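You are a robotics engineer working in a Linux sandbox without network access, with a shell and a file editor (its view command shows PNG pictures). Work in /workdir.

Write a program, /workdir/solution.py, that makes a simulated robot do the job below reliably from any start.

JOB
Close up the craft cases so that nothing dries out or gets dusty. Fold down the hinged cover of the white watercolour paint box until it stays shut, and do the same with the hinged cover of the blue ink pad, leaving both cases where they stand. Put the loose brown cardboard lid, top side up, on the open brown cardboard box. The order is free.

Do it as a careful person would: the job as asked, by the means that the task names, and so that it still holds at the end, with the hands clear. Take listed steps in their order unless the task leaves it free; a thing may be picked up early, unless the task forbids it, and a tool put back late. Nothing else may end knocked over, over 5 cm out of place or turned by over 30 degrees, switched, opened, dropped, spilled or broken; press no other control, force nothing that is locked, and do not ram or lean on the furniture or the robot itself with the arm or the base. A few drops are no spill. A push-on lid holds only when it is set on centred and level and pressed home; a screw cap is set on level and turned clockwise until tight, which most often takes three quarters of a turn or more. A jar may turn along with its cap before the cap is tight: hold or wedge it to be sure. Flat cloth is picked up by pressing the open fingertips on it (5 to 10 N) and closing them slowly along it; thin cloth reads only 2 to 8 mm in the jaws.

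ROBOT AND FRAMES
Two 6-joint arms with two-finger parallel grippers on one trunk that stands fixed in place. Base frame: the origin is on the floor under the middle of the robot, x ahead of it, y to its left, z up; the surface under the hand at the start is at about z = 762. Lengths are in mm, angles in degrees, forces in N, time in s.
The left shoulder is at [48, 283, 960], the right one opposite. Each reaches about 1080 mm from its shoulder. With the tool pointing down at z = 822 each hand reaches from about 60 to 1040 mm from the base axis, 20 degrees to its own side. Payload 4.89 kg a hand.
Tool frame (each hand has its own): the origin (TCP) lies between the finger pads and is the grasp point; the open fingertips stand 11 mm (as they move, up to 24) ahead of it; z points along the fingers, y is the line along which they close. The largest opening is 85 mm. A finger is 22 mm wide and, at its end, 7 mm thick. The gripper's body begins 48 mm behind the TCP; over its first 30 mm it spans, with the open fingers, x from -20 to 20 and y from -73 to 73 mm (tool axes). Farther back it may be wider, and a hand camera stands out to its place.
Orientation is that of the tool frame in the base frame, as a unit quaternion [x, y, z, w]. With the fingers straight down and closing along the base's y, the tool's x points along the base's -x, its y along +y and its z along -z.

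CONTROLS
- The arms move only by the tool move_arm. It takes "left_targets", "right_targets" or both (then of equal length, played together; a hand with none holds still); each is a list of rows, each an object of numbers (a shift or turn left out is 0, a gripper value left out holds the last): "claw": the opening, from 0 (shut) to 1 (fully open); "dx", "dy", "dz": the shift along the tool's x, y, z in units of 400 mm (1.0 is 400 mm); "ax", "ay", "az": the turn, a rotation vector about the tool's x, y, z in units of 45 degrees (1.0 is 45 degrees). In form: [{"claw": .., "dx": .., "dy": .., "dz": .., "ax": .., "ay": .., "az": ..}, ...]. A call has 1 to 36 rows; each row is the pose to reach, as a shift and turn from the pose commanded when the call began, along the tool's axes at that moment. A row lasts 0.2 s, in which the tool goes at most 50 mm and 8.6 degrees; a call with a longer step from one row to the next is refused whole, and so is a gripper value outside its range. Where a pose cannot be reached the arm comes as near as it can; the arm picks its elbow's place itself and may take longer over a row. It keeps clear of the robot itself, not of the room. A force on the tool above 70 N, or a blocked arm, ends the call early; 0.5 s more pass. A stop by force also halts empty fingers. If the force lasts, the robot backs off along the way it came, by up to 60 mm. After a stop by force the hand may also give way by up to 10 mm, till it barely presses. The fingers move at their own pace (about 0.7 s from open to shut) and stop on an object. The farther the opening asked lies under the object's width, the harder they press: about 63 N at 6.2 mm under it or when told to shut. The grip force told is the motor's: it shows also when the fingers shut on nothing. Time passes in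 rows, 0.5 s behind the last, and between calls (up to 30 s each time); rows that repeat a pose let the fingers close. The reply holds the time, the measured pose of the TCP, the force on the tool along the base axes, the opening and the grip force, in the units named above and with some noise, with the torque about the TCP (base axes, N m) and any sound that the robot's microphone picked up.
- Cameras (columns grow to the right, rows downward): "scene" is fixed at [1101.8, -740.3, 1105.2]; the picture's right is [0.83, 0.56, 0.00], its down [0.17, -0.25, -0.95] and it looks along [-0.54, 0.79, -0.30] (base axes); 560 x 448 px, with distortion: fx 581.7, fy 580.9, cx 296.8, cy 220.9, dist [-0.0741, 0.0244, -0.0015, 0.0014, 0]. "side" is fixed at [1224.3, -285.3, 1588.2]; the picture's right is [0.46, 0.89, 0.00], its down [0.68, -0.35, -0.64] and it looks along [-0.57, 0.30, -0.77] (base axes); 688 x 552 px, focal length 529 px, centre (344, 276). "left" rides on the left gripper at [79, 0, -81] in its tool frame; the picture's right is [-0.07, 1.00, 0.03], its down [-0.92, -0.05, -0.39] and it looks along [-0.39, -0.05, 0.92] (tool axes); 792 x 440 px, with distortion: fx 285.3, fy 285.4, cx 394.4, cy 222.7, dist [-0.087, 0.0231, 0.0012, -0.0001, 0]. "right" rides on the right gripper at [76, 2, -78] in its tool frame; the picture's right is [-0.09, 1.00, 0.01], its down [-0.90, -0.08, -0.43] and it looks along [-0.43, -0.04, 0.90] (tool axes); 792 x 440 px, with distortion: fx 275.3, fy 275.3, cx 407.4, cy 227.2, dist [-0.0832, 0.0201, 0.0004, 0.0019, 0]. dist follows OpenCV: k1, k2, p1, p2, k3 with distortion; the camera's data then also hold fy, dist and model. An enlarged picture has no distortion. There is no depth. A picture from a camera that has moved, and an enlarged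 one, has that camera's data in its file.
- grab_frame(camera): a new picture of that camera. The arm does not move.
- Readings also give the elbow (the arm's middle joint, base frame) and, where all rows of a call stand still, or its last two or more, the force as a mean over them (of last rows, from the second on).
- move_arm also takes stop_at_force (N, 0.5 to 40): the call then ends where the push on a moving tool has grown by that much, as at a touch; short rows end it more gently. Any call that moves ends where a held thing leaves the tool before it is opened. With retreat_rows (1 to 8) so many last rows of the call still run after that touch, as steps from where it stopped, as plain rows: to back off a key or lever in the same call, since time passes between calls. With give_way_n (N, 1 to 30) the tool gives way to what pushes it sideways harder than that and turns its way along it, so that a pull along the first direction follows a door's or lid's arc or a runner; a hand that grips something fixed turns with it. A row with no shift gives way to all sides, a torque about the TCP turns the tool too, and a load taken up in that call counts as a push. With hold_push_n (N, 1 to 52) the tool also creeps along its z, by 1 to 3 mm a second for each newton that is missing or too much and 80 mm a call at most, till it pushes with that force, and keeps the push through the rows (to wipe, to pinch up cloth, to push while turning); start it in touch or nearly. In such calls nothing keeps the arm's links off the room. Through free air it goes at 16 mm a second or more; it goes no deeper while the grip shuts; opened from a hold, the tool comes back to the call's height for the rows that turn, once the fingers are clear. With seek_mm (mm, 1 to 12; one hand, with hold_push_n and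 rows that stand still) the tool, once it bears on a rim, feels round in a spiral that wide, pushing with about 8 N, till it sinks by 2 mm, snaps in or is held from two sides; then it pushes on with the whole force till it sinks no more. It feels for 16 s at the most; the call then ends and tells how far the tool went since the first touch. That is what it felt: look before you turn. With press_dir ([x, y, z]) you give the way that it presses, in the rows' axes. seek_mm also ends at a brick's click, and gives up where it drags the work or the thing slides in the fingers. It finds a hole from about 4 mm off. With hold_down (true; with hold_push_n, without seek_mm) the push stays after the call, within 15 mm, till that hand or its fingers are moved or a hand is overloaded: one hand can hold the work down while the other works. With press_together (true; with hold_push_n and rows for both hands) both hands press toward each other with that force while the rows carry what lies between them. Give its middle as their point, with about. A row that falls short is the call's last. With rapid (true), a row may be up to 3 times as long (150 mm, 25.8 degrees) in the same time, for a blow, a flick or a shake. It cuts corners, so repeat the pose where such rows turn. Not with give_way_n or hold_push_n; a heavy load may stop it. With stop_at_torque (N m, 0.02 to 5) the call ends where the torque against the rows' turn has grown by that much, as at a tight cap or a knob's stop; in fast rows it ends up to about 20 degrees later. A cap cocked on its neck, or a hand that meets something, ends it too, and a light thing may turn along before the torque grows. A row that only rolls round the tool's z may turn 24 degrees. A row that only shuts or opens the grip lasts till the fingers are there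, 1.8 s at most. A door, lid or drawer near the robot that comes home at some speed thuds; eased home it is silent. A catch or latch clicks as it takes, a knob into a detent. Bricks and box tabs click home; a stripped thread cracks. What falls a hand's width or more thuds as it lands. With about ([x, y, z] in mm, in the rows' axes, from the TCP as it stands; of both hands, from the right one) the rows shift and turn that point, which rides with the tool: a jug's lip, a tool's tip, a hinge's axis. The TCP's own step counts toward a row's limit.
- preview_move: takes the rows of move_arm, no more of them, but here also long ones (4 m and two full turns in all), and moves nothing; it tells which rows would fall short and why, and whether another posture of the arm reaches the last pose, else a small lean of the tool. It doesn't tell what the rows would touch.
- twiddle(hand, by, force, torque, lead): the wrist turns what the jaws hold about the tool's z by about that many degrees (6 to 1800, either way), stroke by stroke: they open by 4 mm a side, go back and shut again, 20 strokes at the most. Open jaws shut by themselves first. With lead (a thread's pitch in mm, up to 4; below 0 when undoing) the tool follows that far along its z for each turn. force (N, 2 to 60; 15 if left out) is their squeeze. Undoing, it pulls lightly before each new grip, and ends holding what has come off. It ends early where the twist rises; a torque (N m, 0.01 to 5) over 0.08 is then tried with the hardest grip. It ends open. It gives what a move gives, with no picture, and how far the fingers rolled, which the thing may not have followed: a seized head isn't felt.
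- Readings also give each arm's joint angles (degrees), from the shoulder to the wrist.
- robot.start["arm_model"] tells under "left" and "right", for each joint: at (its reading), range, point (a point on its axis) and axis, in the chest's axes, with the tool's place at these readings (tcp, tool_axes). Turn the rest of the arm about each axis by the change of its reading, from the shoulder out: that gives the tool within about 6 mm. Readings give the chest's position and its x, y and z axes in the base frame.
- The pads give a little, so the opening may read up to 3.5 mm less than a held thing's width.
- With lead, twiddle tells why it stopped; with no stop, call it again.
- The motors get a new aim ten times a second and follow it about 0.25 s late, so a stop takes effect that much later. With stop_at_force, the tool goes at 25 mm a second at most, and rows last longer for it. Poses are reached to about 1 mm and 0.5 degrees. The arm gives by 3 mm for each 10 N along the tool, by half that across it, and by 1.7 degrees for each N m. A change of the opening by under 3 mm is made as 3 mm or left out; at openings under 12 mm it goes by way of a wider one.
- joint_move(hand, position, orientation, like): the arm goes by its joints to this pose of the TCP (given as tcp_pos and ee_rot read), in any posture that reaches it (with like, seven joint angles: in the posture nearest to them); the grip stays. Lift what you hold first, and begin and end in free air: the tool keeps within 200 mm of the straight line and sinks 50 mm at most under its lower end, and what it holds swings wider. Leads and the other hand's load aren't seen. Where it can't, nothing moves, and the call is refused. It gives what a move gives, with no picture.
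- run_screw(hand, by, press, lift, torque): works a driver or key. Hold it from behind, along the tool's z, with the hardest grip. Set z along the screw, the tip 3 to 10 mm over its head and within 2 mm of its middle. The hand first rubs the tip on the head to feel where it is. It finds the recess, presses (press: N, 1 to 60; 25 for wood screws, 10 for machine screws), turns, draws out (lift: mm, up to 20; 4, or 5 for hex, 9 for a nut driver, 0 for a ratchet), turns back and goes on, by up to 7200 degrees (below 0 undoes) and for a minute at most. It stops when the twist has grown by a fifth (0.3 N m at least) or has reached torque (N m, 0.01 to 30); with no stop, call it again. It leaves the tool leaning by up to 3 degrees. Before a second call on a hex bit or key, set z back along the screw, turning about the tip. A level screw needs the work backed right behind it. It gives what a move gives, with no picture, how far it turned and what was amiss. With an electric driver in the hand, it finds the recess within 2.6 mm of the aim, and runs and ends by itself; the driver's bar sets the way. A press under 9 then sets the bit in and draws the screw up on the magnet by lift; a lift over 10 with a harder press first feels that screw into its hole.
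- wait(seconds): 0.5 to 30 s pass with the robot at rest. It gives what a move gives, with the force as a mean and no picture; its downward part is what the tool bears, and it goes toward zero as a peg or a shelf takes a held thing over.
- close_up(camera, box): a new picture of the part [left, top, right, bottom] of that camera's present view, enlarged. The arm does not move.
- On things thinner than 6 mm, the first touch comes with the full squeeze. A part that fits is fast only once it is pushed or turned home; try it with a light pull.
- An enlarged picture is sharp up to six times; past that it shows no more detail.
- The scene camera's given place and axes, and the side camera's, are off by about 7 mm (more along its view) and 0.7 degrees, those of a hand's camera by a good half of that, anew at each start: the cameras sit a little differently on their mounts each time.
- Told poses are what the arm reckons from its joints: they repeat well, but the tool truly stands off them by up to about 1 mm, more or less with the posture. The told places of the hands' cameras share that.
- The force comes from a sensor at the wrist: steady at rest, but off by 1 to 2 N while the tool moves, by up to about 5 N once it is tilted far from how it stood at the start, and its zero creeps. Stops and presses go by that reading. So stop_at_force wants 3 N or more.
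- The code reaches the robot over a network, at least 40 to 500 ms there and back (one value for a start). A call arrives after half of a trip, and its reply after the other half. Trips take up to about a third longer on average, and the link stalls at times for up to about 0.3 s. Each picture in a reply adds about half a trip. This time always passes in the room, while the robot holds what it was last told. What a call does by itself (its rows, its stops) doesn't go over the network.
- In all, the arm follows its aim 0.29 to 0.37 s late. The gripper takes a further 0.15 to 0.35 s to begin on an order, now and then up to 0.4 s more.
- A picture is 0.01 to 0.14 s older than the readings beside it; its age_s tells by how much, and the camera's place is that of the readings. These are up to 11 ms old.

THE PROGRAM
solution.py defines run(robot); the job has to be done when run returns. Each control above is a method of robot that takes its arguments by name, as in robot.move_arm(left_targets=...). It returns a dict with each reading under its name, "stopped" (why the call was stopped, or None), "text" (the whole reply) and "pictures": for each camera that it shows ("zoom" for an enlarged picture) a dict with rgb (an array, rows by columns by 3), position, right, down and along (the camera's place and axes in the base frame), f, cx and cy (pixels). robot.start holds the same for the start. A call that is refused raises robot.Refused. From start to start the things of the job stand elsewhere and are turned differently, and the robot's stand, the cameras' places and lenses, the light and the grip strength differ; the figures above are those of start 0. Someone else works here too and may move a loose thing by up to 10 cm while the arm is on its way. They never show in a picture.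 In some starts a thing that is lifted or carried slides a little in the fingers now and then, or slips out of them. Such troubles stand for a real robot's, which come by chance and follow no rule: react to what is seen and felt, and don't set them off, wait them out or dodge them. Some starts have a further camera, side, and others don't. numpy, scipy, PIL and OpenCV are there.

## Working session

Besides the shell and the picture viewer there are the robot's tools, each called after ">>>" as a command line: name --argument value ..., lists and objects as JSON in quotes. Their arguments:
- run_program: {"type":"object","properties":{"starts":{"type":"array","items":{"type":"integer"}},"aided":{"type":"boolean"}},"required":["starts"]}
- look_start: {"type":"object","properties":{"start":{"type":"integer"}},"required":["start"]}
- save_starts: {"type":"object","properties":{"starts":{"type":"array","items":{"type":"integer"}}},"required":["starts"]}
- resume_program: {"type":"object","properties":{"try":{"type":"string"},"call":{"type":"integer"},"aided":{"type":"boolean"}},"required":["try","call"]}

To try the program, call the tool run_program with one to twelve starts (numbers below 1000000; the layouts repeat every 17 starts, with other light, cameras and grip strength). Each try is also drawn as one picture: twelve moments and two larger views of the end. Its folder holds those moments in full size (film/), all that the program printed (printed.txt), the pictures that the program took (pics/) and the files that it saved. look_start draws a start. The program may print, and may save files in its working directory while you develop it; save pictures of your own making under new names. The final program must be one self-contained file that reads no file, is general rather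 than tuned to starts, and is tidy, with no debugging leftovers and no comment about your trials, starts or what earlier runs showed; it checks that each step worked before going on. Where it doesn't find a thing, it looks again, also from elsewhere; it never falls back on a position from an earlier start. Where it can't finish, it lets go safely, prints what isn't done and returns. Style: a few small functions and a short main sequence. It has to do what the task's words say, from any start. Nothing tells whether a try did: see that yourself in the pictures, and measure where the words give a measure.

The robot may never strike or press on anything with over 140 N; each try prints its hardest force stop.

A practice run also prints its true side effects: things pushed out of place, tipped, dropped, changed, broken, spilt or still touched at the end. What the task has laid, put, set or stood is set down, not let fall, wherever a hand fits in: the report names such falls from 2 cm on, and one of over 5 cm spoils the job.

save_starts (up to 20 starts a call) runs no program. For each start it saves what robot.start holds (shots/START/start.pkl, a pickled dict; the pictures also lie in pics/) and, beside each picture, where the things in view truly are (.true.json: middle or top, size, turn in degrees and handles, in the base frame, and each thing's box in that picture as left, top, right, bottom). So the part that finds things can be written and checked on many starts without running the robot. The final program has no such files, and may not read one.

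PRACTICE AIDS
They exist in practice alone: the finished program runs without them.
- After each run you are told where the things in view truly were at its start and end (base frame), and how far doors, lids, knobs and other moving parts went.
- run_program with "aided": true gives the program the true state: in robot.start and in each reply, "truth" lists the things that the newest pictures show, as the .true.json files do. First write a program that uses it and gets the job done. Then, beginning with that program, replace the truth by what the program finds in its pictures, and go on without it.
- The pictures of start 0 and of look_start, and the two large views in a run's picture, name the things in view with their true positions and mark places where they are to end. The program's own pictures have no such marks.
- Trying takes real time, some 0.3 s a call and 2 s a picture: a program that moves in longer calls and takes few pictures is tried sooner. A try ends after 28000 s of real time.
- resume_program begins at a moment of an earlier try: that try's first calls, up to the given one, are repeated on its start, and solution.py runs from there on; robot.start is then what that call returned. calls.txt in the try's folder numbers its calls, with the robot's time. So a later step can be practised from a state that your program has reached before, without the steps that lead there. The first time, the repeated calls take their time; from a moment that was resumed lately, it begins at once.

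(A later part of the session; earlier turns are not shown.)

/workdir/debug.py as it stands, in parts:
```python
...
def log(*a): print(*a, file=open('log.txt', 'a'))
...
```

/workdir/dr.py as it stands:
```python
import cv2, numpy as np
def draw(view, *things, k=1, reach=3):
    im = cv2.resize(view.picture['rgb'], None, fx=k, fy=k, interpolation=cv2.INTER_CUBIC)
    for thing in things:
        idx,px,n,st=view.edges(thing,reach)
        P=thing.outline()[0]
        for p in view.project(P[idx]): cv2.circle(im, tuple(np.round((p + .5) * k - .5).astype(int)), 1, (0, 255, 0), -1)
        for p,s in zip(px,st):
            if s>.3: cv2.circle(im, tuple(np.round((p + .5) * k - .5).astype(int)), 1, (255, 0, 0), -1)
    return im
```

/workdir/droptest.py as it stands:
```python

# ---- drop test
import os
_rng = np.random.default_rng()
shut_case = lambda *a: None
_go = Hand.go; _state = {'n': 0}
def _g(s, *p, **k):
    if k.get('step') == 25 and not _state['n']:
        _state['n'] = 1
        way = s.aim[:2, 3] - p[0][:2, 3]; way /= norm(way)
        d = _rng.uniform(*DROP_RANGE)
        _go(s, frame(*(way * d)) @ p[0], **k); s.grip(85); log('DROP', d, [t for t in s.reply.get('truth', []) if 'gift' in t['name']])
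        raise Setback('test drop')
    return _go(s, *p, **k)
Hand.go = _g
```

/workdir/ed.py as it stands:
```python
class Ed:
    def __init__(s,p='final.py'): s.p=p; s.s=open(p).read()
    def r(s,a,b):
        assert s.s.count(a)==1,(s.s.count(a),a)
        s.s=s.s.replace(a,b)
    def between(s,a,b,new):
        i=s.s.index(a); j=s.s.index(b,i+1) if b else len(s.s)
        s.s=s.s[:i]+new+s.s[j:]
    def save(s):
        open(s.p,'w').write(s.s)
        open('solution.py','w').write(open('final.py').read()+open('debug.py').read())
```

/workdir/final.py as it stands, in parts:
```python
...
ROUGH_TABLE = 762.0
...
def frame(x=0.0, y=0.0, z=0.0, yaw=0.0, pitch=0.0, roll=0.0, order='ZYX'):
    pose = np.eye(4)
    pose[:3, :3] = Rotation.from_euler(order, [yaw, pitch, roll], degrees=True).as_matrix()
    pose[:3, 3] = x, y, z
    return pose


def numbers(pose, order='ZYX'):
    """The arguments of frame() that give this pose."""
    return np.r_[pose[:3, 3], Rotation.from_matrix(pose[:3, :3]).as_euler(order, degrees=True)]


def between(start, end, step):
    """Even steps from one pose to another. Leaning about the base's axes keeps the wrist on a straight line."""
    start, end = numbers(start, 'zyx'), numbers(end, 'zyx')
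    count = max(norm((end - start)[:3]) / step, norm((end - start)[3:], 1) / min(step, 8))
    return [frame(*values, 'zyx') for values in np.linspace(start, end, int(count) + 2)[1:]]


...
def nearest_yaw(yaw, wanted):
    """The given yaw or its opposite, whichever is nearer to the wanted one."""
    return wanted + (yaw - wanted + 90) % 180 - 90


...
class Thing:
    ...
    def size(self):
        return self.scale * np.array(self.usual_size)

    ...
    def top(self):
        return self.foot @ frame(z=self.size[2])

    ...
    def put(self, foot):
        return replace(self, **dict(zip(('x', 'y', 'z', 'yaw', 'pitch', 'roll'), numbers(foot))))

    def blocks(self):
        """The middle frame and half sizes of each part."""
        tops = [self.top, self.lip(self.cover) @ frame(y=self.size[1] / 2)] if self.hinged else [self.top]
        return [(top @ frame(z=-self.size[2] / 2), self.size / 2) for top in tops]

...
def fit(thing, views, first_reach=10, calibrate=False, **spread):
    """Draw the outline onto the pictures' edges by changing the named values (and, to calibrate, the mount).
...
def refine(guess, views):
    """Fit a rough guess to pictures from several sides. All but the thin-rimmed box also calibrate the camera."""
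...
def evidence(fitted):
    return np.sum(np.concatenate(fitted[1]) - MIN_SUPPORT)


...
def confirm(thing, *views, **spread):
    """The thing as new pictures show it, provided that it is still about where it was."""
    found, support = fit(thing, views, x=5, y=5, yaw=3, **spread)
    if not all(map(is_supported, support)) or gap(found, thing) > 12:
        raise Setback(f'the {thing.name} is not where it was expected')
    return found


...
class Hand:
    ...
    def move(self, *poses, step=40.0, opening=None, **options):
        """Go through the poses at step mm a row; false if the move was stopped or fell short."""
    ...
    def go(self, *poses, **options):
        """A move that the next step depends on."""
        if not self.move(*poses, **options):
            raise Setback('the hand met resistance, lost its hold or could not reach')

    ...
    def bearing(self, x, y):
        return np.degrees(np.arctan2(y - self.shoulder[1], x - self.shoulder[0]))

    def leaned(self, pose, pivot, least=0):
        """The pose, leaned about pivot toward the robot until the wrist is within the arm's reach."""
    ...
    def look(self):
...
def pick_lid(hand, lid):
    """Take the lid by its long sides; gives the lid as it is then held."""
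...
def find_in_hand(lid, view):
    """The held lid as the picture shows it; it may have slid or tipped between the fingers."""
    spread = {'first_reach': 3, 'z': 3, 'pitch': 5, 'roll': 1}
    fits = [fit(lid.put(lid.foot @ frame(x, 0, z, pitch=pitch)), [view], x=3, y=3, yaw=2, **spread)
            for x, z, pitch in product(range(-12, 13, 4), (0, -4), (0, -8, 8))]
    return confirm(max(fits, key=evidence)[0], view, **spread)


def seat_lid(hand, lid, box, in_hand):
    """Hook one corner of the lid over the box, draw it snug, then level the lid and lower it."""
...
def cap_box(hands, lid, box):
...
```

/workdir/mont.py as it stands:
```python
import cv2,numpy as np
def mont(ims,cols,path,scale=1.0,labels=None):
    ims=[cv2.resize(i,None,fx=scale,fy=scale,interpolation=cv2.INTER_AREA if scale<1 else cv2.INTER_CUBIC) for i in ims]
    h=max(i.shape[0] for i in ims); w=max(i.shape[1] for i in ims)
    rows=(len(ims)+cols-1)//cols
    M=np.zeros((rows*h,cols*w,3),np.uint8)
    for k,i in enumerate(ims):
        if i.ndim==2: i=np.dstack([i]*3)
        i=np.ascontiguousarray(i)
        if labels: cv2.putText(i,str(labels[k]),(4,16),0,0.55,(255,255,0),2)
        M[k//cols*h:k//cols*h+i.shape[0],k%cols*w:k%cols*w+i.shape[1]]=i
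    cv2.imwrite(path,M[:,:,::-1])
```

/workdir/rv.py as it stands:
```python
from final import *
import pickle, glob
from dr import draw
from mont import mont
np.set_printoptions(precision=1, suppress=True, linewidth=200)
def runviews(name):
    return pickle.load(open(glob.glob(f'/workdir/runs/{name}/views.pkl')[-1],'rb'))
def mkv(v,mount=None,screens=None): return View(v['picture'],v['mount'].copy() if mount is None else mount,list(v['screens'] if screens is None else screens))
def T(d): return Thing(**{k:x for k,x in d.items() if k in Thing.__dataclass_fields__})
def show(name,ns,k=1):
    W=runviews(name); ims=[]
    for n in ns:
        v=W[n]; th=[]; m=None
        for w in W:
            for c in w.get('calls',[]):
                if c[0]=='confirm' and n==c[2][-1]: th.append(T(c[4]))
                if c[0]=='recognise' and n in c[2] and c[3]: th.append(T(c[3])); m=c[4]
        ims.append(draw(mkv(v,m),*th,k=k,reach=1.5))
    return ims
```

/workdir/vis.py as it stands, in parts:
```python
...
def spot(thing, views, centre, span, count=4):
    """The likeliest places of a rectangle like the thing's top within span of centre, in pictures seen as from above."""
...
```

```bash
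cd /workdir && cat > e4.py <<'E'
from ed import Ed
e=Ed()
e.r("""            self.move(frame(back[0, 3], back[1, 3], ROUGH_TABLE + 190, numbers(back)[3]))
""","""            above = frame(back[0, 3], back[1, 3], ROUGH_TABLE + 190, numbers(back)[3])
            self.move(self.leaned(above, above[:3, 3]))
""")
e.between("def fit_lid(","def cap_box(",'''def put_back(hand, box, spot, in_hand):
    """Lift the held lid off the box and set it down on the table."""
    lifted = frame(z=box.top[2, 3] + 10 - (hand.aim @ in_hand)[2, 3]) @ hand.aim
    down = frame(spot.x, spot.y, spot.z, nearest_yaw(spot.yaw, 0)) @ inv(in_hand)
    if hand.move(lifted, step=10) and hand.move(frame(z=box.size[2] + 7) @ down, step=25):
        hand.move(down, step=4, stop_at_force=3)


def fit_lid(hand, lid, box, free_spot):
    """Carry the lid low to the box and seat it; if that fails while it is held, set it down again."""
    lid = pick_lid(hand, lid)
    in_hand = inv(hand.pose) @ lid.foot
    easy_yaw = 0.75 * hand.bearing(box.x, box.y) + 0.25 * lid.yaw
    box = replace(box, scale=lid.scale, yaw=nearest_yaw(box.yaw, easy_yaw))
    try:
        hand.go(frame(z=max(box.top[2, 3] + 7 - lid.z, 20)) @ hand.aim, step=10)
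        hand.go(box.top @ frame(x=35, z=7) @ inv(in_hand), step=25)
        view = hand.look()
        held = find_in_hand(lid.put(hand.pose @ in_hand), view)
        view.screens += held.blocks()
        seat_lid(hand, held, confirm(box, view, z=3), inv(hand.pose) @ held.foot)
    except Setback:
        if 'left the tool' not in str(hand.reply['stopped']):
            put_back(hand, box, free_spot, in_hand)
        raise


''')
e.save()
E
python e4.py; OMP_NUM_THREADS=1 python dry.py 56 58; (cat final.py debug.py droptest.py; echo "DROP_RANGE=(75,115)") > solution.py
```

```text
[-34. -13.  21.  90.  72. -93.] [ 43.  75. 120. 191. 105.  73.] 341.85590688673057 923.738135186378
```

>>> run_program --starts '[0,2,9,13,15,16]' --aided true

```text
start 0: the program ran to its end; ended at 208 s after 113 calls; force stops 0; side effects: none; picture: runs/029_start0/film.png
truly, at the start (base frame, mm): gift box lid middle [810.0, 427.0, 770.0], turned -83.0 degrees; gift box middle [818.0, 57.0, 782.0], turned -8.0 degrees; ink pad lid middle [832.0, -368.0, 805.0], turned to 100.2 degrees (shut 0.0, open 180.0); paint box lid middle [850.0, -119.0, 803.0], turned to 100.5 degrees (shut 0.0, open 180.0); ink pad middle [786.0, -364.0, 769.0], turned -95.0 degrees; pen cap middle [959.0, 229.0, 768.0], turned -176.0 degrees; felt pen middle [955.0, 283.0, 769.0], turned -176.0 degrees; paint box middle [806.0, -115.0, 768.0], turned -95.0 degrees
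truly, at the end (base frame, mm): gift box lid middle [819.0, 55.0, 798.0], turned -8.0 degrees; gift box middle [819.0, 55.0, 782.0], turned -8.0 degrees; ink pad lid middle [832.0, -368.0, 805.0], turned to 100.2 degrees (shut 0.0, open 180.0); paint box lid middle [850.0, -119.0, 803.0], turned to 100.5 degrees (shut 0.0, open 180.0); ink pad middle [786.0, -364.0, 769.0], turned -95.0 degrees
truly, parts that move: ink pad lid turns from 0 (shut) to 180 (open) degrees: 100.2 at the start, 100.2 to 100.2 on the way, 100.2 at the end; paint box lid turns from 0 (shut) to 180 (open) degrees: 100.5 at the start, 100.5 to 100.5 on the way, 100.5 at the end; peg's sprung half turns from 0 (shut) to 14 (open) degrees: -0 at the start, -0 to -0 on the way, -0 at the end; lamp switch turns from -12 (shut) to 12 (open) degrees: 12 at the start, 12 to 12 on the way, 12 at the end; peg's sprung half turns from 0 (shut) to 14 (open) degrees: -0 at the start, -0 to -0 on the way, -0 at the end; peg's sprung half turns from 0 (shut) to 14 (open) degrees: -0 at the start, -0 to -0 on the way, -0 at the end
Looking again: test drop.

start 2: the program ran to its end; ended at 358 s after 170 calls; force stops 0; side effects: none; picture: runs/029_start2/film.png
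truly, at the start (base frame, mm): gift box lid middle [704.0, 306.0, 777.0], turned -85.0 degrees; gift box middle [647.0, -20.0, 789.0], turned -177.0 degrees; ink pad lid middle [851.0, -276.0, 812.0], turned to 100.2 degrees (shut 0.0, open 180.0); paint box lid middle [823.0, -27.0, 806.0], turned to 100.2 degrees (shut 0.0, open 180.0); ink pad middle [804.0, -280.0, 776.0], turned -85.0 degrees; paint box middle [783.0, -30.0, 774.0], turned -85.0 degrees
truly, at the end (base frame, mm): gift box lid middle [650.0, -22.0, 805.0], turned 3.0 degrees; gift box middle [650.0, -22.0, 789.0], turned -177.0 degrees; ink pad lid middle [851.0, -276.0, 812.0], turned to 100.2 degrees (shut 0.0, open 180.0); paint box lid middle [823.0, -27.0, 806.0], turned to 100.2 degrees (shut 0.0, open 180.0)
truly, parts that move: ink pad lid turns from 0 (shut) to 180 (open) degrees: 100.2 at the start, 100.2 to 100.2 on the way, 100.2 at the end; paint box lid turns from 0 (shut) to 180 (open) degrees: 100.2 at the start, 100.2 to 100.2 on the way, 100.2 at the end; peg's sprung half turns from 0 (shut) to 14 (open) degrees: -0 at the start, -0 to -0 on the way, -0 at the end; peg's sprung half turns from 0 (shut) to 14 (open) degrees: -0 at the start, -0 to -0 on the way, -0 at the end; peg's sprung half turns from 0 (shut) to 14 (open) degrees: -0 at the start, -0 to -0 on the way, -0 at the end; lamp switch turns from -12 (shut) to 12 (open) degrees: 12 at the start, 12 to 12 on the way, 12 at the end
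Looking again: the cardboard lid is not where it was expected.
Looking again: test drop.
Looking again: the cardboard lid is not where it was expected.
Looking again: the cardboard lid is not where it was expected.
Looking again: the cardboard lid is not where it was expected.

start 9: the program ran to its end; ended at 544 s after 298 calls; force stops 0; side effects: none; picture: runs/029_start9/film.png
truly, at the start (base frame, mm): gift box lid middle [733.0, 422.0, 768.0], turned 2.0 degrees; gift box middle [804.0, 106.0, 780.0], turned -16.0 degrees; ink pad lid middle [775.0, -387.0, 803.0], turned to 100.2 degrees (shut 0.0, open 180.0); paint box lid middle [792.0, -138.0, 800.0], turned to 100.5 degrees (shut 0.0, open 180.0); ink pad middle [729.0, -383.0, 767.0], turned -94.0 degrees; paper circle middle [870.0, -545.0, 760.0], its own corners [[852.0, -524.0, 760.0], [849.0, -562.0, 760.0], [887.0, -565.0, 760.0], [890.0, -527.0, 760.0]], 100% lying open; glue cap middle [941.0, -470.0, 834.0], turned -94.0 degrees; glue stick middle [941.0, -470.0, 803.0], turned -94.0 degrees; paper slip middle [850.0, -664.0, 760.0], its own corners [[814.0, -611.0, 760.0], [813.0, -716.0, 760.0], [887.0, -717.0, 760.0], [888.0, -612.0, 760.0]], 100% lying open; glue stick knob middle [941.0, -470.0, 766.0], turned to -0.0 degrees (shut 0.0, open 360.0); paint box middle [748.0, -134.0, 766.0], turned -94.0 degrees
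truly, at the end (base frame, mm): gift box lid middle [812.0, 189.0, 768.0], turned -15.0 degrees; gift box middle [808.0, 114.0, 780.0], turned -15.0 degrees; ink pad lid middle [775.0, -387.0, 803.0], turned to 100.2 degrees (shut 0.0, open 180.0); paint box lid middle [792.0, -138.0, 800.0], turned to 100.5 degrees (shut 0.0, open 180.0); ink pad middle [729.0, -383.0, 767.0], turned -94.0 degrees
truly, parts that move: ink pad lid turns from 0 (shut) to 180 (open) degrees: 100.2 at the start, 100.2 to 100.2 on the way, 100.2 at the end; paint box lid turns from 0 (shut) to 180 (open) degrees: 100.5 at the start, 100.5 to 100.5 on the way, 100.5 at the end; glue stick knob turns from 0 (shut) to 360 (open) degrees: -0 at the start, -0 to -0 on the way, -0 at the end; lamp head turns from -20 (shut) to 70 (open) degrees: 27.6 at the start, 27.6 to 27.6 on the way, 27.6 at the end; lamp switch turns from -12 (shut) to 12 (open) degrees: 12 at the start, 12 to 12 on the way, 12 at the end; peg's sprung half turns from 0 (shut) to 14 (open) degrees: -0 at the start, -0 to -0 on the way, -0 at the end; peg's sprung half turns from 0 (shut) to 14 (open) degrees: -0 at the start, -0 to -0 on the way, -0 at the end; peg's sprung half turns from 0 (shut) to 14 (open) degrees: -0 at the start, -0 to -0 on the way, -0 at the end
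Looking again: the cardboard lid is not where it was expected.
Looking again: test drop.
Looking again: the cardboard box is not where it was expected.
Looking again: the cardboard box is not where it was expected.
Looking again: the cardboard box is not where it was expected.
Looking again: the cardboard box is not where it was expected.
Looking again: the cardboard box is not where it was expected.
Looking again: the cardboard box is not where it was expected.
Not done: the cardboard box is not closed (the lid does not sit on the box).

start 13: the program ran to its end; ended at 211 s after 107 calls; force stops 0; side effects: none; picture: runs/029_start13/film.png
truly, at the start (base frame, mm): gift box lid middle [749.0, 541.0, 761.0], turned -47.0 degrees; gift box middle [751.0, 304.0, 773.0], turned 52.0 degrees; ink pad lid middle [853.0, -276.0, 796.0], turned to 100.2 degrees (shut 0.0, open 180.0); paint box lid middle [844.0, -26.0, 792.0], turned to 100.2 degrees (shut 0.0, open 180.0); ink pad middle [806.0, -277.0, 760.0], turned -89.0 degrees; paint box middle [803.0, -27.0, 759.0], turned -89.0 degrees
truly, at the end (base frame, mm): gift box lid middle [753.0, 304.0, 789.0], turned 52.0 degrees; gift box middle [753.0, 304.0, 773.0], turned 52.0 degrees; ink pad lid middle [853.0, -276.0, 796.0], turned to 100.2 degrees (shut 0.0, open 180.0); paint box lid middle [844.0, -26.0, 792.0], turned to 100.2 degrees (shut 0.0, open 180.0)
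truly, parts that move: ink pad lid turns from 0 (shut) to 180 (open) degrees: 100.2 at the start, 100.2 to 100.2 on the way, 100.2 at the end; paint box lid turns from 0 (shut) to 180 (open) degrees: 100.2 at the start, 100.2 to 100.2 on the way, 100.2 at the end; lamp switch turns from -12 (shut) to 12 (open) degrees: 12 at the start, 12 to 12 on the way, 12 at the end; peg's sprung half turns from 0 (shut) to 14 (open) degrees: -0 at the start, -0 to -0 on the way, -0 at the end; peg's sprung half turns from 0 (shut) to 14 (open) degrees: -0 at the start, -0 to -0 on the way, -0 at the end; peg's sprung half turns from 0 (shut) to 14 (open) degrees: -0 at the start, -0 to -0 on the way, -0 at the end
Looking again: test drop.

start 15: the program ran to its end; ended at 489 s after 232 calls; force stops 0; side effects: none; picture: runs/029_start15/film.png
truly, at the start (base frame, mm): gift box lid middle [793.0, 414.0, 777.0], turned 85.0 degrees; gift box middle [665.0, 72.0, 789.0], turned -62.0 degrees; ink pad lid middle [791.0, -345.0, 812.0], turned to 100.2 degrees (shut 0.0, open 180.0); paint box lid middle [800.0, -95.0, 808.0], turned to 100.3 degrees (shut 0.0, open 180.0); ink pad middle [745.0, -342.0, 776.0], turned -93.0 degrees; pen cap middle [900.0, 256.0, 775.0], turned -174.0 degrees; felt pen middle [894.0, 310.0, 775.0], turned -174.0 degrees; paint box middle [757.0, -93.0, 774.0], turned -93.0 degrees
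truly, at the end (base frame, mm): gift box lid middle [712.0, 140.0, 777.0], turned -57.0 degrees; gift box middle [661.0, 69.0, 789.0], turned -65.0 degrees; ink pad lid middle [791.0, -345.0, 812.0], turned to 100.2 degrees (shut 0.0, open 180.0); paint box lid middle [800.0, -95.0, 808.0], turned to 100.3 degrees (shut 0.0, open 180.0); ink pad middle [745.0, -342.0, 776.0], turned -93.0 degrees
truly, parts that move: ink pad lid turns from 0 (shut) to 180 (open) degrees: 100.2 at the start, 100.2 to 100.2 on the way, 100.2 at the end; paint box lid turns from 0 (shut) to 180 (open) degrees: 100.3 at the start, 100.3 to 100.3 on the way, 100.3 at the end; glue stick knob turns from 0 (shut) to 360 (open) degrees: -0 at the start, -0 to -0 on the way, -0 at the end; lamp head turns from -20 (shut) to 70 (open) degrees: 27.6 at the start, 27.6 to 27.6 on the way, 27.6 at the end; peg's sprung half turns from 0 (shut) to 14 (open) degrees: -0 at the start, -0 to -0 on the way, -0 at the end; lamp switch turns from -12 (shut) to 12 (open) degrees: 12 at the start, 12 to 12 on the way, 12 at the end; peg's sprung half turns from 0 (shut) to 14 (open) degrees: -0 at the start, -0 to -0 on the way, -0 at the end; peg's sprung half turns from 0 (shut) to 14 (open) degrees: -0 at the start, -0 to -0 on the way, -0 at the end
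Looking again: test drop.
Looking again: the cardboard lid is not where it was expected.
Looking again: the hand met resistance, lost its hold or could not reach.
Looking again: the hand met resistance, lost its hold or could not reach.
Looking again: the hand met resistance, lost its hold or could not reach.
Looking again: the hand met resistance, lost its hold or could not reach.
Looking again: the hand met resistance, lost its hold or could not reach.
Looking again: the hand met resistance, lost its hold or could not reach.
Not done: the cardboard box is not closed (the lid does not sit on the box).

start 16: the program ran to its end; ended at 519 s after 256 calls; force stops 0; side effects: none; picture: runs/029_start16/film.png
truly, at the start (base frame, mm): gift box lid middle [768.0, 294.0, 774.0], turned -52.0 degrees; gift box middle [715.0, 80.0, 786.0], turned 137.0 degrees; ink pad lid middle [740.0, -370.0, 809.0], turned to 100.2 degrees (shut 0.0, open 180.0); paint box lid middle [763.0, -121.0, 809.0], turned to 101.4 degrees (shut 0.0, open 180.0); ink pad middle [693.0, -366.0, 773.0], turned -95.0 degrees; paint box middle [716.0, -117.0, 772.0], turned -95.0 degrees
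truly, at the end (base frame, mm): gift box lid middle [751.0, 152.0, 774.0], turned -44.0 degrees; gift box middle [716.0, 84.0, 786.0], turned 136.0 degrees; ink pad lid middle [740.0, -370.0, 809.0], turned to 100.2 degrees (shut 0.0, open 180.0); paint box lid middle [763.0, -121.0, 809.0], turned to 101.4 degrees (shut 0.0, open 180.0); ink pad middle [693.0, -366.0, 773.0], turned -95.0 degrees
truly, parts that move: ink pad lid turns from 0 (shut) to 180 (open) degrees: 100.2 at the start, 100.2 to 100.2 on the way, 100.2 at the end; paint box lid turns from 0 (shut) to 180 (open) degrees: 101.4 at the start, 101.4 to 101.4 on the way, 101.4 at the end; glue stick knob turns from 0 (shut) to 360 (open) degrees: -0 at the start, -0 to -0 on the way, -0 at the end; lamp head turns from -20 (shut) to 70 (open) degrees: 27.6 at the start, 27.6 to 27.6 on the way, 27.6 at the end; peg's sprung half turns from 0 (shut) to 14 (open) degrees: -0 at the start, -0 to -0 on the way, -0 at the end; lamp switch turns from -12 (shut) to 12 (open) degrees: 12 at the start, 12 to 12 on the way, 12 at the end; peg's sprung half turns from 0 (shut) to 14 (open) degrees: -0 at the start, -0 to -0 on the way, -0 at the end; peg's sprung half turns from 0 (shut) to 14 (open) degrees: -0 at the start, -0 to -0 on the way, -0 at the end
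Looking again: test drop.
Looking again: the hand met resistance, lost its hold or could not reach.
Looking again: the hand met resistance, lost its hold or could not reach.
Looking again: the hand met resistance, lost its hold or could not reach.
Looking again: the hand met resistance, lost its hold or could not reach.
Looking again: the hand met resistance, lost its hold or could not reach.
Looking again: the hand met resistance, lost its hold or could not reach.
Looking again: the cardboard box is not where it was expected.
Not done: the cardboard box is not closed (the lid does not sit on the box).
```

```bash
cd /workdir && cat > dl.sh <<'E'
for d in runs/$1_*; do echo $d; grep "DROP\|REC cardboard" $d/log.txt | sed "s/'size[^y]*//g; s/'foot_top[^}]*//g; s/'name': //g" | cut -c1-170 | tail -n +3 | head -${2:-6}; done
E
bash dl.sh $(ls runs | tail -1 | cut -c1-3)
```

```text
runs/029_start0
DROP 109.1754300660548 [{'gift box lid', 'centre': [842.0, 161.0, 770.0], yaw': -8.0, 'tilt': 0, }, {'gift box', 'centre': [818.0, 57.0, 782.0], yaw': -8.0, 'tilt': 0, }]
REC cardboard lid [20, 21, 22] ('ard lid (842.1,160.0,762.9) yaw -8.5 pr 0.4,-0.2 sc 1.009 cov 0.0', [0.86, 0.85, 0.89]) [ 2.4  1.7 -5.5 -0.  -0.2  0.1] 1.5
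REC cardboard box [23, 24, 25] ('ard box (818.3,56.9,761.9) yaw -8.0 pr 0.0,0.0 sc 1.009 cov 0.0', [0.84, 0.83, 0.87]) [ 2.4  1.7 -5.5 -0.  -0.2  0.1] 1.2
REC cardboard lid [30, 31, 32] ('ard lid (819.7,54.7,790.7) yaw -8.5 pr 0.1,-0.0 sc 1.008 cov 0.0', [0.87, 0.85, 0.88]) [ 2.6  1.6 -5.8 -0.1 -0.2  0.1] 1.7
runs/029_start13
DROP 91.38056849806696 [{'gift box lid', 'centre': [762.0, 421.0, 782.0], yaw': 47.0, 'tilt': 23, }, {'gift box', 'centre': [751.0, 304.0, 773.0], yaw': 52.0, 'tilt': 0, 
REC cardboard lid [14, 15, 16] ('ard lid (759.4,419.1,775.1) yaw -132.9 pr -23.0,-0.1 sc 1.000 cov 0.0', [0.84, 0.86, 0.89]) [ 2.4  1.  -1.6  0.   0.1 -0.1] 1.3
REC cardboard lid [21, 22, 23] ('ard lid (753.6,304.8,780.1) yaw -128.4 pr -0.0,0.0 sc 1.006 cov 0.0', [0.88, 0.89, 0.9]) [ 2.5  0.9 -1.7  0.   0.2 -0.1] 1.5
runs/029_start15
DROP 97.79264612222428 [{'gift box lid', 'centre': [710.0, 135.0, 797.0], yaw': -61.0, 'tilt': 32, }, {'gift box', 'centre': [664.0, 72.0, 789.0], yaw': -62.0, 'tilt': 0,
REC cardboard lid [20, 21, 22] ('ard lid (705.7,133.2,790.3) yaw 118.5 pr -0.4,32.3 sc 1.015 cov 0.0', [0.84, 0.83, 0.86]) [-3.6 -0.3 -4.8 -0.1 -0.2 -0.1] 1.4
REC cardboard lid [33, 34, 35] ('ard lid (711.0,140.7,769.7) yaw 123.0 pr -0.5,-0.1 sc 1.013 cov 0.0', [0.86, 0.85, 0.86]) [-3.9  0.  -5.1 -0.  -0.2 -0. ] 1.4
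REC cardboard box [36, 37, 38] ('ard box (660.7,70.0,769.5) yaw -64.6 pr 0.0,0.0 sc 1.013 cov 0.0', [0.78, 0.64, 0.87]) [-3.9  0.  -5.1 -0.  -0.2 -0. ] 1.0
REC cardboard lid [40, 41, 42] ('ard lid (711.3,141.1,769.6) yaw 122.9 pr -0.3,0.0 sc 1.016 cov 0.0', [0.85, 0.84, 0.89]) [-4.  -0.1 -4.  -0.  -0.2  0. ] 1.4
REC cardboard box [43, 44, 45] ('ard box (660.9,69.7,770.0) yaw -64.6 pr 0.0,0.0 sc 1.016 cov 0.0', [0.81, 0.57, 0.82]) [-4.  -0.1 -4.  -0.  -0.2  0. ] 1.0
runs/029_start16
DROP 93.85473391466303 [{'gift box lid', 'centre': [750.0, 150.0, 774.0], yaw': -44.0, 'tilt': 0, }, {'gift box', 'centre': [715.0, 80.0, 786.0], yaw': 137.0, 'tilt': 0, 
REC cardboard lid [14, 15, 16] ('ard lid (750.7,150.6,766.0) yaw -44.6 pr 0.6,1.1 sc 1.015 cov 0.0', [0.48, 0.77, 0.78]) [-2.9 -2.8  1.5  0.  -0.2  0.3] 1.4
REC cardboard box [17, 18, 19] ('ard box (717.6,80.3,762.4) yaw -43.3 pr 0.0,0.0 sc 1.015 cov 0.0', [0.7, 0.74, 0.69]) [-2.9 -2.8  1.5  0.  -0.2  0.3] 1.1
REC cardboard lid [27, 28, 29] ('ard lid (751.5,150.3,766.2) yaw -44.3 pr 0.6,0.3 sc 1.000 cov 0.0', [0.8, 0.75, 0.65]) [-2.7 -2.8 -1.7 -0.  -0.2  0.3] 1.5
REC cardboard box [30, 31, 32] ('ard box (715.2,81.0,766.1) yaw -43.5 pr 0.0,0.0 sc 1.000 cov 0.0', [0.74, 0.76, 0.83]) [-2.7 -2.8 -1.7 -0.  -0.2  0.3] 1.1
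REC cardboard lid [40, 41, 42] ('ard lid (751.3,150.3,766.6) yaw -44.1 pr 1.6,1.5 sc 1.005 cov 0.0', [0.75, 0.76, 0.61]) [-3.1 -3.4 -1.5 -0.  -0.1  0.1] 1.4
runs/029_start2
REC cardboard lid [13, 14, 15] ('ard lid (742.2,248.9,766.1) yaw -85.6 pr 0.1,0.3 sc 1.042 cov 0.0', [0.87, 0.88, 0.9]) [-1.6  0.6 -0.4  0.  -0.1 -0.1] 1.4
REC cardboard box [16, 17, 18] ('ard box (646.6,-19.8,766.4) yaw 2.8 pr 0.0,0.0 sc 1.042 cov 0.0', [0.79, 0.81, 0.87]) [-1.6  0.6 -0.4  0.  -0.1 -0.1] 1.0
DROP 107.66003950240022 [{'gift box lid', 'centre': [705.0, 87.0, 777.0], yaw': 3.0, 'tilt': 0, }, {'gift box', 'centre': [647.0, -20.0, 789.0], yaw': -177.0, 'tilt': 0, 
REC cardboard lid [22, 23, 24] ('ard lid (705.3,87.4,768.5) yaw 2.9 pr -0.0,0.0 sc 1.003 cov 0.0', [0.87, 0.85, 0.89]) [-1.8  1.  -6.4  0.  -0.1 -0.2] 1.4
REC cardboard box [25, 26, 27] ('ard box (646.5,-19.8,769.0) yaw 2.8 pr 0.0,0.0 sc 1.003 cov 0.0', [0.9, 0.76, 0.86]) [-1.8  1.  -6.4  0.  -0.1 -0.2] 1.0
REC cardboard lid [32, 33, 34] ('ard lid (649.7,-22.5,803.5) yaw 2.7 pr -2.8,-2.1 sc 0.981 cov 0.0', [0.93, 0.61, 0.75]) [-5.2 -0.1  7.2 -0.1 -0.2  0. ] 1.5
runs/029_start9
REC cardboard lid [12, 13, 14] ('ard lid (701.5,481.1,759.2) yaw 1.7 pr 0.1,-0.2 sc 1.000 cov 0.0', [0.88, 0.85, 0.88]) [-3.4 -2.  -4.1 -0.1 -0.2 -0. ] 1.6
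REC cardboard box [15, 16, 17] ('ard box (803.6,106.8,759.6) yaw -15.5 pr 0.0,0.0 sc 1.000 cov 0.0', [0.89, 0.84, 0.86]) [-3.4 -2.  -4.1 -0.1 -0.2 -0. ] 1.2
DROP 86.28140944061586 [{'gift box lid', 'centre': [808.0, 181.0, 768.0], yaw': -15.0, 'tilt': 0, }, {'gift box', 'centre': [804.0, 105.0, 780.0], yaw': -15.0, 'tilt': 0,
REC cardboard lid [21, 22, 23] None [-6.2  1.2 -8.4 -0.3 -0.5 -0.2] 1.7
REC cardboard lid [24, 25, 26] None [  6.5  -4.7 -10.5   0.    0.3   0.3] 1.5
REC cardboard lid [27, 28, 29] None [ 9.  -6.1 -3.2  0.2  0.6  0.4] 1.6
```

```bash
cd /workdir && grep -v " o 8[0-2]\.\| o 7[6-9]\." runs/029_start2/log.txt | sed -n '/REC cardboard box .25/,$p' | grep "REC\|CONF\|SIGHT" | cut -c1-180; echo; sed -n '/DROP/,$p' runs/029_start9/log.txt | grep "REC\|CONF\|SIGHT" | head -32 | cut -c1-180; python - <<'E'
from rv import *
mont(show('029_start2',[32,33,34,35]),2,'v/a.png',1)
E
```

```text
REC cardboard box [25, 26, 27] ('ard box (646.5,-19.8,769.0) yaw 2.8 pr 0.0,0.0 sc 1.003 cov 0.0', [0.9, 0.76, 0.86]) [-1.8  1.  -6.4  0.  -0.1 -0.2] 1.0
CONF 28 ard lid (705.4,87.4,768.6) yaw 2.9 pr -0.0,0.0 sc 1.004 cov 0.0 ([0.88], [60]) d [ 0.1  0.   0.1 -0.  -0.  -0. ]
CONF 29 ard lid (705.3,87.4,769.0) yaw 2.9 pr -0.0,0.0 sc 1.001 cov 0.0 ([0.87, 0.86], [60, 60]) d [-0.  -0.   0.4  0.   0.   0. ]
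CONF 30 ard lid (705.2,87.4,769.3) yaw 2.9 pr -0.0,0.0 sc 0.998 cov 0.0 ([0.88, 0.86, 0.85], [60, 60, 48]) d [-0.1 -0.   0.3 -0.  -0.  -0. ]
CONF 31 ard lid (681.8,-17.6,815.1) yaw 2.8 pr -0.2,0.0 sc 0.996 cov 0.0 ([0.68], [90]) d [-0.1  0.   0.1 -0.   0.1 -0. ]
CONF 31 ard box (648.0,-19.8,769.6) yaw 2.8 pr 0.0,0.0 sc 0.996 cov 0.0 ([0.91], [32]) d [ 1.6 -0.1  0.6 -0.   0.   0. ]
SIGHT cardboard lid [32] [(647, -26, 0)]
REC cardboard lid [32, 33, 34] ('ard lid (649.7,-22.5,803.5) yaw 2.7 pr -2.8,-2.1 sc 0.981 cov 0.0', [0.93, 0.61, 0.75]) [-5.2 -0.1  7.2 -0.1 -0.2  0. ] 1.5
CONF 35 ard lid (654.5,-21.6,803.8) yaw 2.9 pr -2.8,-2.1 sc 0.976 cov 0.0 ([0.81], [60]) d [ 4.8  0.7 -0.   0.2 -0.   0. ]
CONF 36 ard lid (655.2,-21.6,803.2) yaw 2.8 pr -2.8,-2.1 sc 0.974 cov 0.0 ([0.84, 0.43], [60, 60]) d [ 0.7 -0.  -0.6 -0.1  0.  -0. ]
SIGHT cardboard lid [37] [(648, -19, 0)]
REC cardboard lid [37, 38, 39] ('ard lid (649.6,-22.4,804.8) yaw 2.8 pr -2.7,-2.0 sc 0.979 cov 0.0', [0.92, 0.52, 0.76]) [-5.2 -0.3  8.3 -0.1 -0.2  0. ] 1.4
CONF 40 ard lid (654.2,-21.5,805.1) yaw 2.8 pr -2.7,-2.0 sc 0.974 cov 0.0 ([0.81], [60]) d [ 4.7  0.6 -0.1  0.  -0.   0. ]
CONF 41 ard lid (654.9,-21.5,804.5) yaw 2.5 pr -2.7,-2.0 sc 0.972 cov 0.0 ([0.83, 0.42], [60, 60]) d [ 0.7  0.  -0.6 -0.3  0.  -0. ]
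SIGHT cardboard lid [42] [(653, -18, 0)]
REC cardboard lid [42, 43, 44] ('ard lid (649.7,-22.4,805.0) yaw 2.9 pr -4.7,-1.7 sc 0.979 cov 0.0', [0.92, 0.57, 0.77]) [-5.1 -0.4  8.8 -0.1 -0.3  0.1] 1.5
CONF 45 ard lid (651.0,-21.8,805.2) yaw 2.5 pr -4.7,-1.7 sc 0.979 cov 0.0 ([0.77], [60]) d [ 1.3  0.6  0.  -0.4  0.  -0. ]
CONF 46 ard lid (651.4,-21.9,804.9) yaw 2.3 pr -4.7,-1.7 sc 0.978 cov 0.0 ([0.79, 0.35], [60, 60]) d [ 0.4 -0.1 -0.4 -0.2  0.  -0. ]
SIGHT cardboard lid [47] [(653, -19, 0)]
REC cardboard lid [47, 48, 49] ('ard lid (650.1,-21.4,796.0) yaw 2.5 pr -0.2,-0.4 sc 0.996 cov 0.0', [0.9, 0.89, 0.87]) [-5.   0.5  3.4 -0.1 -0.3  0. ] 1.5

SIGHT cardboard lid [21] [(550, 465, 85)]
REC cardboard lid [21, 22, 23] None [-6.2  1.2 -8.4 -0.3 -0.5 -0.2] 1.7
SIGHT cardboard lid [24] [(480, 571, 90), (550, 565, 85), (472, 447, 85)]
REC cardboard lid [24, 25, 26] None [  6.5  -4.7 -10.5   0.    0.3   0.3] 1.5
SIGHT cardboard lid [27] [(512, 487, -5), (398, 493, -5)]
REC cardboard lid [27, 28, 29] None [ 9.  -6.1 -3.2  0.2  0.6  0.4] 1.6
SIGHT cardboard lid [30, 31, 32, 33, 34] [(819, 162, -15)]
SIGHT cardboard lid [35] [(825, 182, -15)]
REC cardboard lid [35, 36, 37] ('ard lid (807.5,181.3,759.0) yaw -15.1 pr 0.1,-0.4 sc 1.001 cov 0.0', [0.84, 0.8, 0.81]) [-3.1 -1.7 -4.2 -0.1 -0.2  0. ] 1.6
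SIGHT cardboard box [38] [(804, 105, -15), (772, -59, -10)]
REC cardboard box [38, 39, 40] ('ard box (803.5,105.2,759.1) yaw -14.9 pr 0.0,0.0 sc 1.001 cov 0.0', [0.83, 0.86, 0.87]) [-3.1 -1.7 -4.2 -0.1 -0.2  0. ] 1.3
CONF 41 ard lid (807.8,181.8,759.1) yaw -15.1 pr 0.1,-0.4 sc 1.002 cov 0.0 ([0.78], [60]) d [ 0.1  0.6  0.1 -0.   0.   0. ]
CONF 42 ard lid (807.6,182.0,759.5) yaw -15.1 pr 0.1,-0.4 sc 1.000 cov 0.0 ([0.77, 0.75], [60, 60]) d [-0.2  0.1  0.4  0.  -0.  -0. ]
CONF 43 ard lid (807.7,182.0,759.6) yaw -15.1 pr 0.1,-0.4 sc 0.998 cov 0.0 ([0.77, 0.75, 0.77], [60, 60, 46]) d [ 0.   0.1  0.  -0.   0.   0. ]
CONF 44 ard lid (840.0,97.1,803.4) yaw -14.6 pr 0.0,0.3 sc 1.016 cov 0.0 ([0.73], [91]) d [-0.  -0.   0.   0.   0.   0.1]
CONF 44 ard box (803.5,105.2,759.1) yaw -14.9 pr 0.0,0.0 sc 1.016 cov 0.0 ([0.0], [16]) d [-0.  0.  0. -0.  0.  0.]
SIGHT cardboard lid [45] [(805, 183, -15)]
REC cardboard lid [45, 46, 47] ('ard lid (808.5,182.8,758.5) yaw -14.8 pr 0.2,-0.2 sc 1.004 cov 0.0', [0.75, 0.8, 0.81]) [-2.9 -1.1 -3.9 -0.1 -0.3  0.1] 1.6
SIGHT cardboard box [48] [(803, 107, -15), (771, -61, 0)]
REC cardboard box [48, 49, 50] ('ard box (804.6,107.2,758.8) yaw -14.8 pr 0.0,0.0 sc 1.004 cov 0.0', [0.86, 0.82, 0.84]) [-2.9 -1.1 -3.9 -0.1 -0.3  0.1] 1.3
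CONF 51 ard lid (808.7,183.0,758.6) yaw -14.8 pr 0.2,-0.2 sc 1.005 cov 0.0 ([0.82], [60]) d [ 0.2  0.3  0.1 -0.   0.   0. ]
CONF 52 ard lid (808.4,183.3,759.5) yaw -14.8 pr 0.2,-0.2 sc 0.999 cov 0.0 ([0.81, 0.82], [60, 60]) d [-0.3  0.2  0.8  0.  -0.  -0. ]
CONF 53 ard lid (808.3,183.4,759.8) yaw -14.8 pr 0.2,-0.2 sc 0.996 cov 0.0 ([0.81, 0.82, 0.8], [60, 60, 48]) d [-0.1  0.1  0.2 -0.   0.   0. ]
CONF 54 ard lid (840.5,100.2,802.7) yaw -14.5 pr -1.1,0.2 sc 1.014 cov 0.0 ([0.76], [91]) d [-0.  -0.   0.   0.  -0.   0.1]
CONF 54 ard box (804.7,107.3,758.8) yaw -14.8 pr 0.0,0.0 sc 1.014 cov 0.0 ([0.0], [13]) d [ 0.   0.1  0.  -0.   0.   0. ]
SIGHT cardboard lid [55] [(807, 185, -15)]
REC cardboard lid [55, 56, 57] ('ard lid (809.0,184.9,759.2) yaw -14.8 pr 0.1,-0.3 sc 1.004 cov 0.0', [0.73, 0.82, 0.82]) [-3.2 -1.8 -3.2 -0.1 -0.2  0.1] 1.6
SIGHT cardboard box [58] [(805, 107, -15), (771, -59, 0)]
REC cardboard box [58, 59, 60] ('ard box (805.0,109.3,759.6) yaw -14.8 pr 0.0,0.0 sc 1.004 cov 0.0', [0.83, 0.86, 0.87]) [-3.2 -1.8 -3.2 -0.1 -0.2  0.1] 1.3
CONF 61 ard lid (809.5,185.1,759.4) yaw -14.8 pr 0.1,-0.3 sc 1.005 cov 0.0 ([0.82], [60]) d [ 0.4  0.4  0.2  0.  -0.  -0. ]
CONF 62 ard lid (809.1,185.3,760.2) yaw -14.8 pr 0.1,-0.3 sc 1.000 cov 0.0 ([0.81, 0.82], [60, 60]) d [-0.4  0.   0.8 -0.   0.   0. ]
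CONF 63 ard lid (809.1,185.3,760.4) yaw -14.8 pr 0.1,-0.3 sc 0.999 cov 0.0 ([0.82, 0.82, 0.83], [60, 60, 48]) d [-0.1  0.   0.1 -0.   0.   0. ]
```

View /workdir/v/a.png

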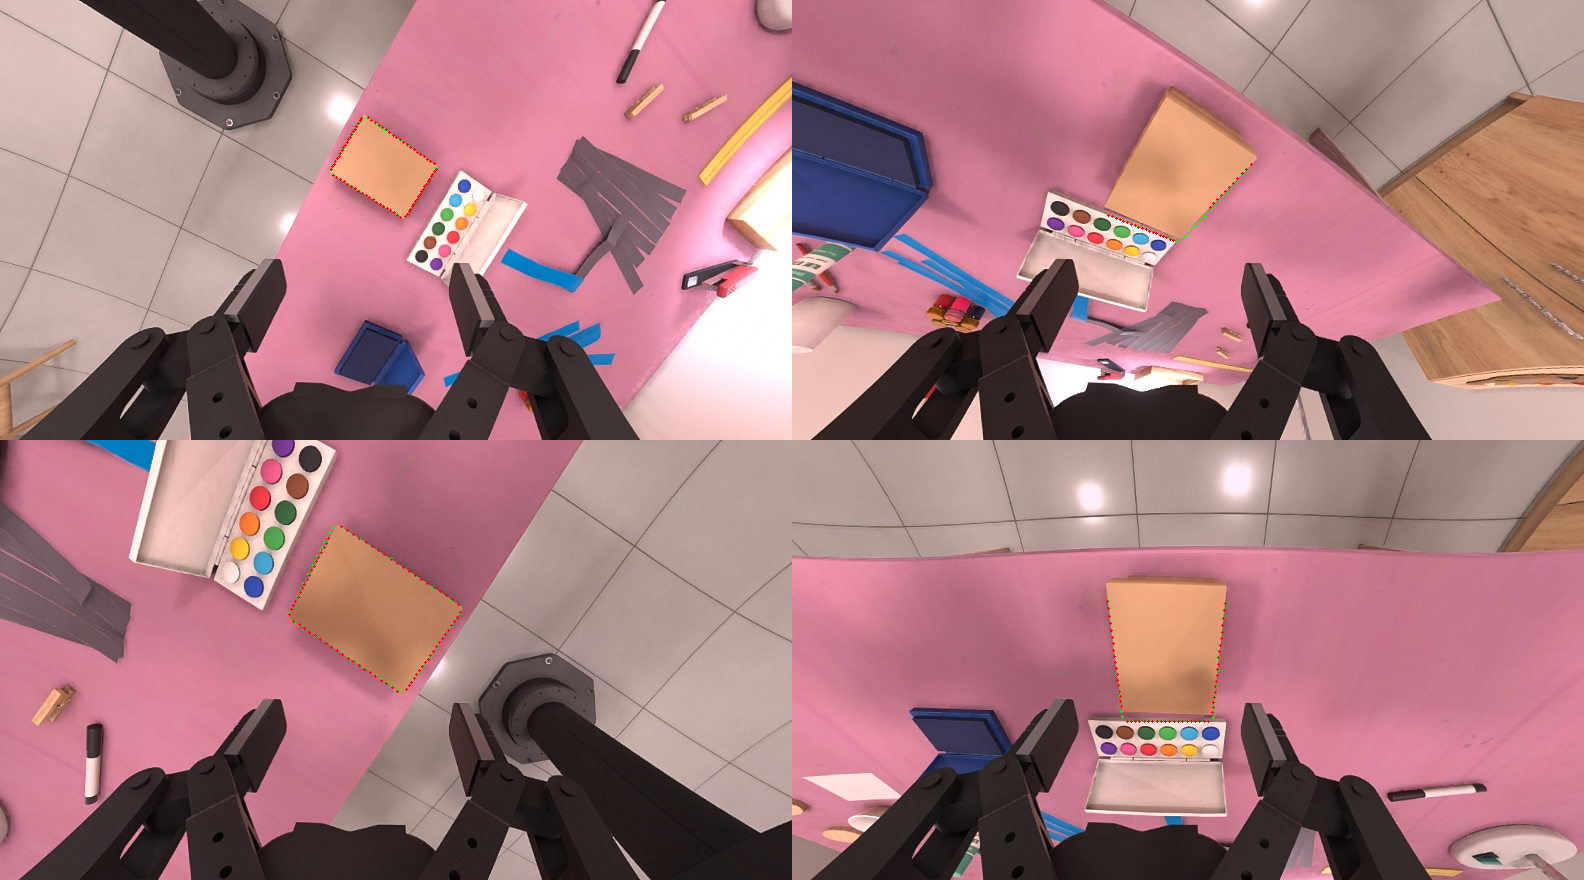

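```bash
cd /workdir && cp final.py final_029.py && cat > e5.py <<'E'
from ed import Ed
e=Ed()
e.between("def refine(","def evidence(",'''def refine(guess, views, reach, mount):
    """Fit a rough guess to pictures from several sides. All but the thin-rimmed box also calibrate the camera."""
    views[0].mount[:] = mount
    spread = {'x': 15, 'y': 15, 'z': 10, 'yaw': 5}
    if guess.hollow:
        return fit(fit(guess, views, reach, **spread)[0], views, 6, **spread)
    guess, _ = fit(guess, views, reach, calibrate=True, scale=0.04, **spread)
    spread.update({'cover': 10} if guess.hinged else {'pitch': 8, 'roll': 8})
    return fit(guess, views, 0.4 * reach, calibrate=True, scale=0.04, **spread)


def recognise(place, views):
    """The best supported fit of a sighted thing, over the cover's postures or the heights it may lie at, or None."""
    if place.hinged:
        postures = (0, 2), (0, 50), (0, 75), (0, 100), (0, 125), (0, 180), (180, 100), (180, 180)
        guesses = [replace(place, yaw=place.yaw + turn, cover=cover, all_edges=True) for turn, cover in postures]
    else:
        ray = place.top[:3, 3] - views[0].picture['position']
        guesses = [place.put(frame(*ray * rise / ray[2]) @ place.foot) for rise in range(-20, 41, 6)]
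    mount = views[0].mount.copy()
    best, _ = max((refine(guess, views, reach, mount) for guess in guesses for reach in (25, 10)), key=evidence)
    found, support = refine(replace(best, all_edges=best.cover > 20), views, 10, mount)
    if all(map(is_supported, support)) and abs(found.scale - 1) < 0.12:
        return found
    views[0].mount[:] = mount
    return None


''')
e.save()
E
python e5.py; cat > t23.py <<'E'
from rv import *
import sys,time
ds=sorted(glob.glob('runs/02[4589]_*'))[int(sys.argv[1])::2]
f=lambda t: t and np.array([t.x,t.y,t.z,t.yaw,t.pitch,t.roll,100*t.scale,t.cover])
for d in ds:
    W=runviews(d.split('/')[1]); cov=[]
    for w in W:
        for c in w.get('calls',[]):
            if c[0]=='recognise':
                m=W[c[2][0]]['mount'].copy(); vs=[mkv(W[n],m) for n in c[2]]; place=T(c[1])
                new=recognise(place,vs); old=c[3] and T(c[3])
                if place.hinged: cov.append(new and round(float(new.cover),1))
                if (new is None)!=(old is None) or new and np.abs(f(new)-f(old)).max()>1.2: print(d[5:],place.name,c[2][0],f(old),f(new),flush=True)
    if cov: print(d[5:],cov)
E
export OMP_NUM_THREADS=1; time (python t23.py 0 > o1.txt & python t23.py 1 > o2.txt; wait); cat o1.txt o2.txt
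```

```text
024_start1 [101.7, 2.5, -0.6, 100.7, 3.6, 0.2]
024_start4 [101.7, 3.7, -0.3, 101.8, 3.6, 0.5]
025_start10 [101.8, 3.7, -0.6, 100.9, 3.8, -0.4]
025_start12 [101.9, 4.6, -0.7, 101.4, 4.7, -0.1]
025_start14 [101.8, 2.5, 0.0, 101.1, 3.9, 0.3]
025_start16 [101.8, 4.4, -0.9, 102.2, 3.4, 0.1]
028_start0 cardboard lid 14 [845.6 118.5 784.6 -15.5   0.1 -32.   99.6   0. ] None
028_start6 cardboard box 8 [611.2  85.1 763.2  69.7   0.    0.   99.9   0. ] [609.3  85.1 766.   69.5   0.    0.   99.9   0. ]
029_start2 cardboard lid 32 [649.7 -22.5 803.5   2.7  -2.8  -2.1  98.1   0. ] [650.3 -21.4 795.8   2.5  -0.1  -0.2  99.6   0. ]
029_start2 cardboard lid 37 [649.6 -22.4 804.8   2.8  -2.7  -2.   97.9   0. ] [650.3 -21.3 796.    2.5  -0.3  -0.4  99.5   0. ]
029_start2 cardboard lid 42 [649.7 -22.4 805.    2.9  -4.7  -1.7  97.9   0. ] [650.4 -21.4 795.8   2.5  -0.3  -0.4  99.8   0. ]
024_start2 [101.8, 3.2, -1.3, 100.6, 3.6, 0.1]
024_start8 [101.8, 3.7, -0.6, 101.0, 4.0, 0.5]
025_start11 paint box 19 [807.4  -0.4 756.6 -81.7   0.    0.  101.7  -0.5] [807.7  -0.2 764.8 -81.7   0.    0.  102.4 177.6]
025_start11 paint box 23 [805.3   2.9 754.9 -80.6   0.    0.  101.4  -0.7] [804.3   2.8 764.8 -80.6   0.    0.  101.8 177.1]
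025_start11 [101.8, 2.9, -1.1, 101.1, 177.6, 177.1]
025_start13 [101.6, 4.2, -0.8, 100.9, 4.7, -0.2]
025_start15 [101.6, 4.7, -0.2, 101.0, 3.9, 0.2]
025_start9 [101.8, 4.1, -0.6, 101.2, 3.7, 0.0]
real	5m22.261s
user	10m6.202s
sys	0m1.209s
```

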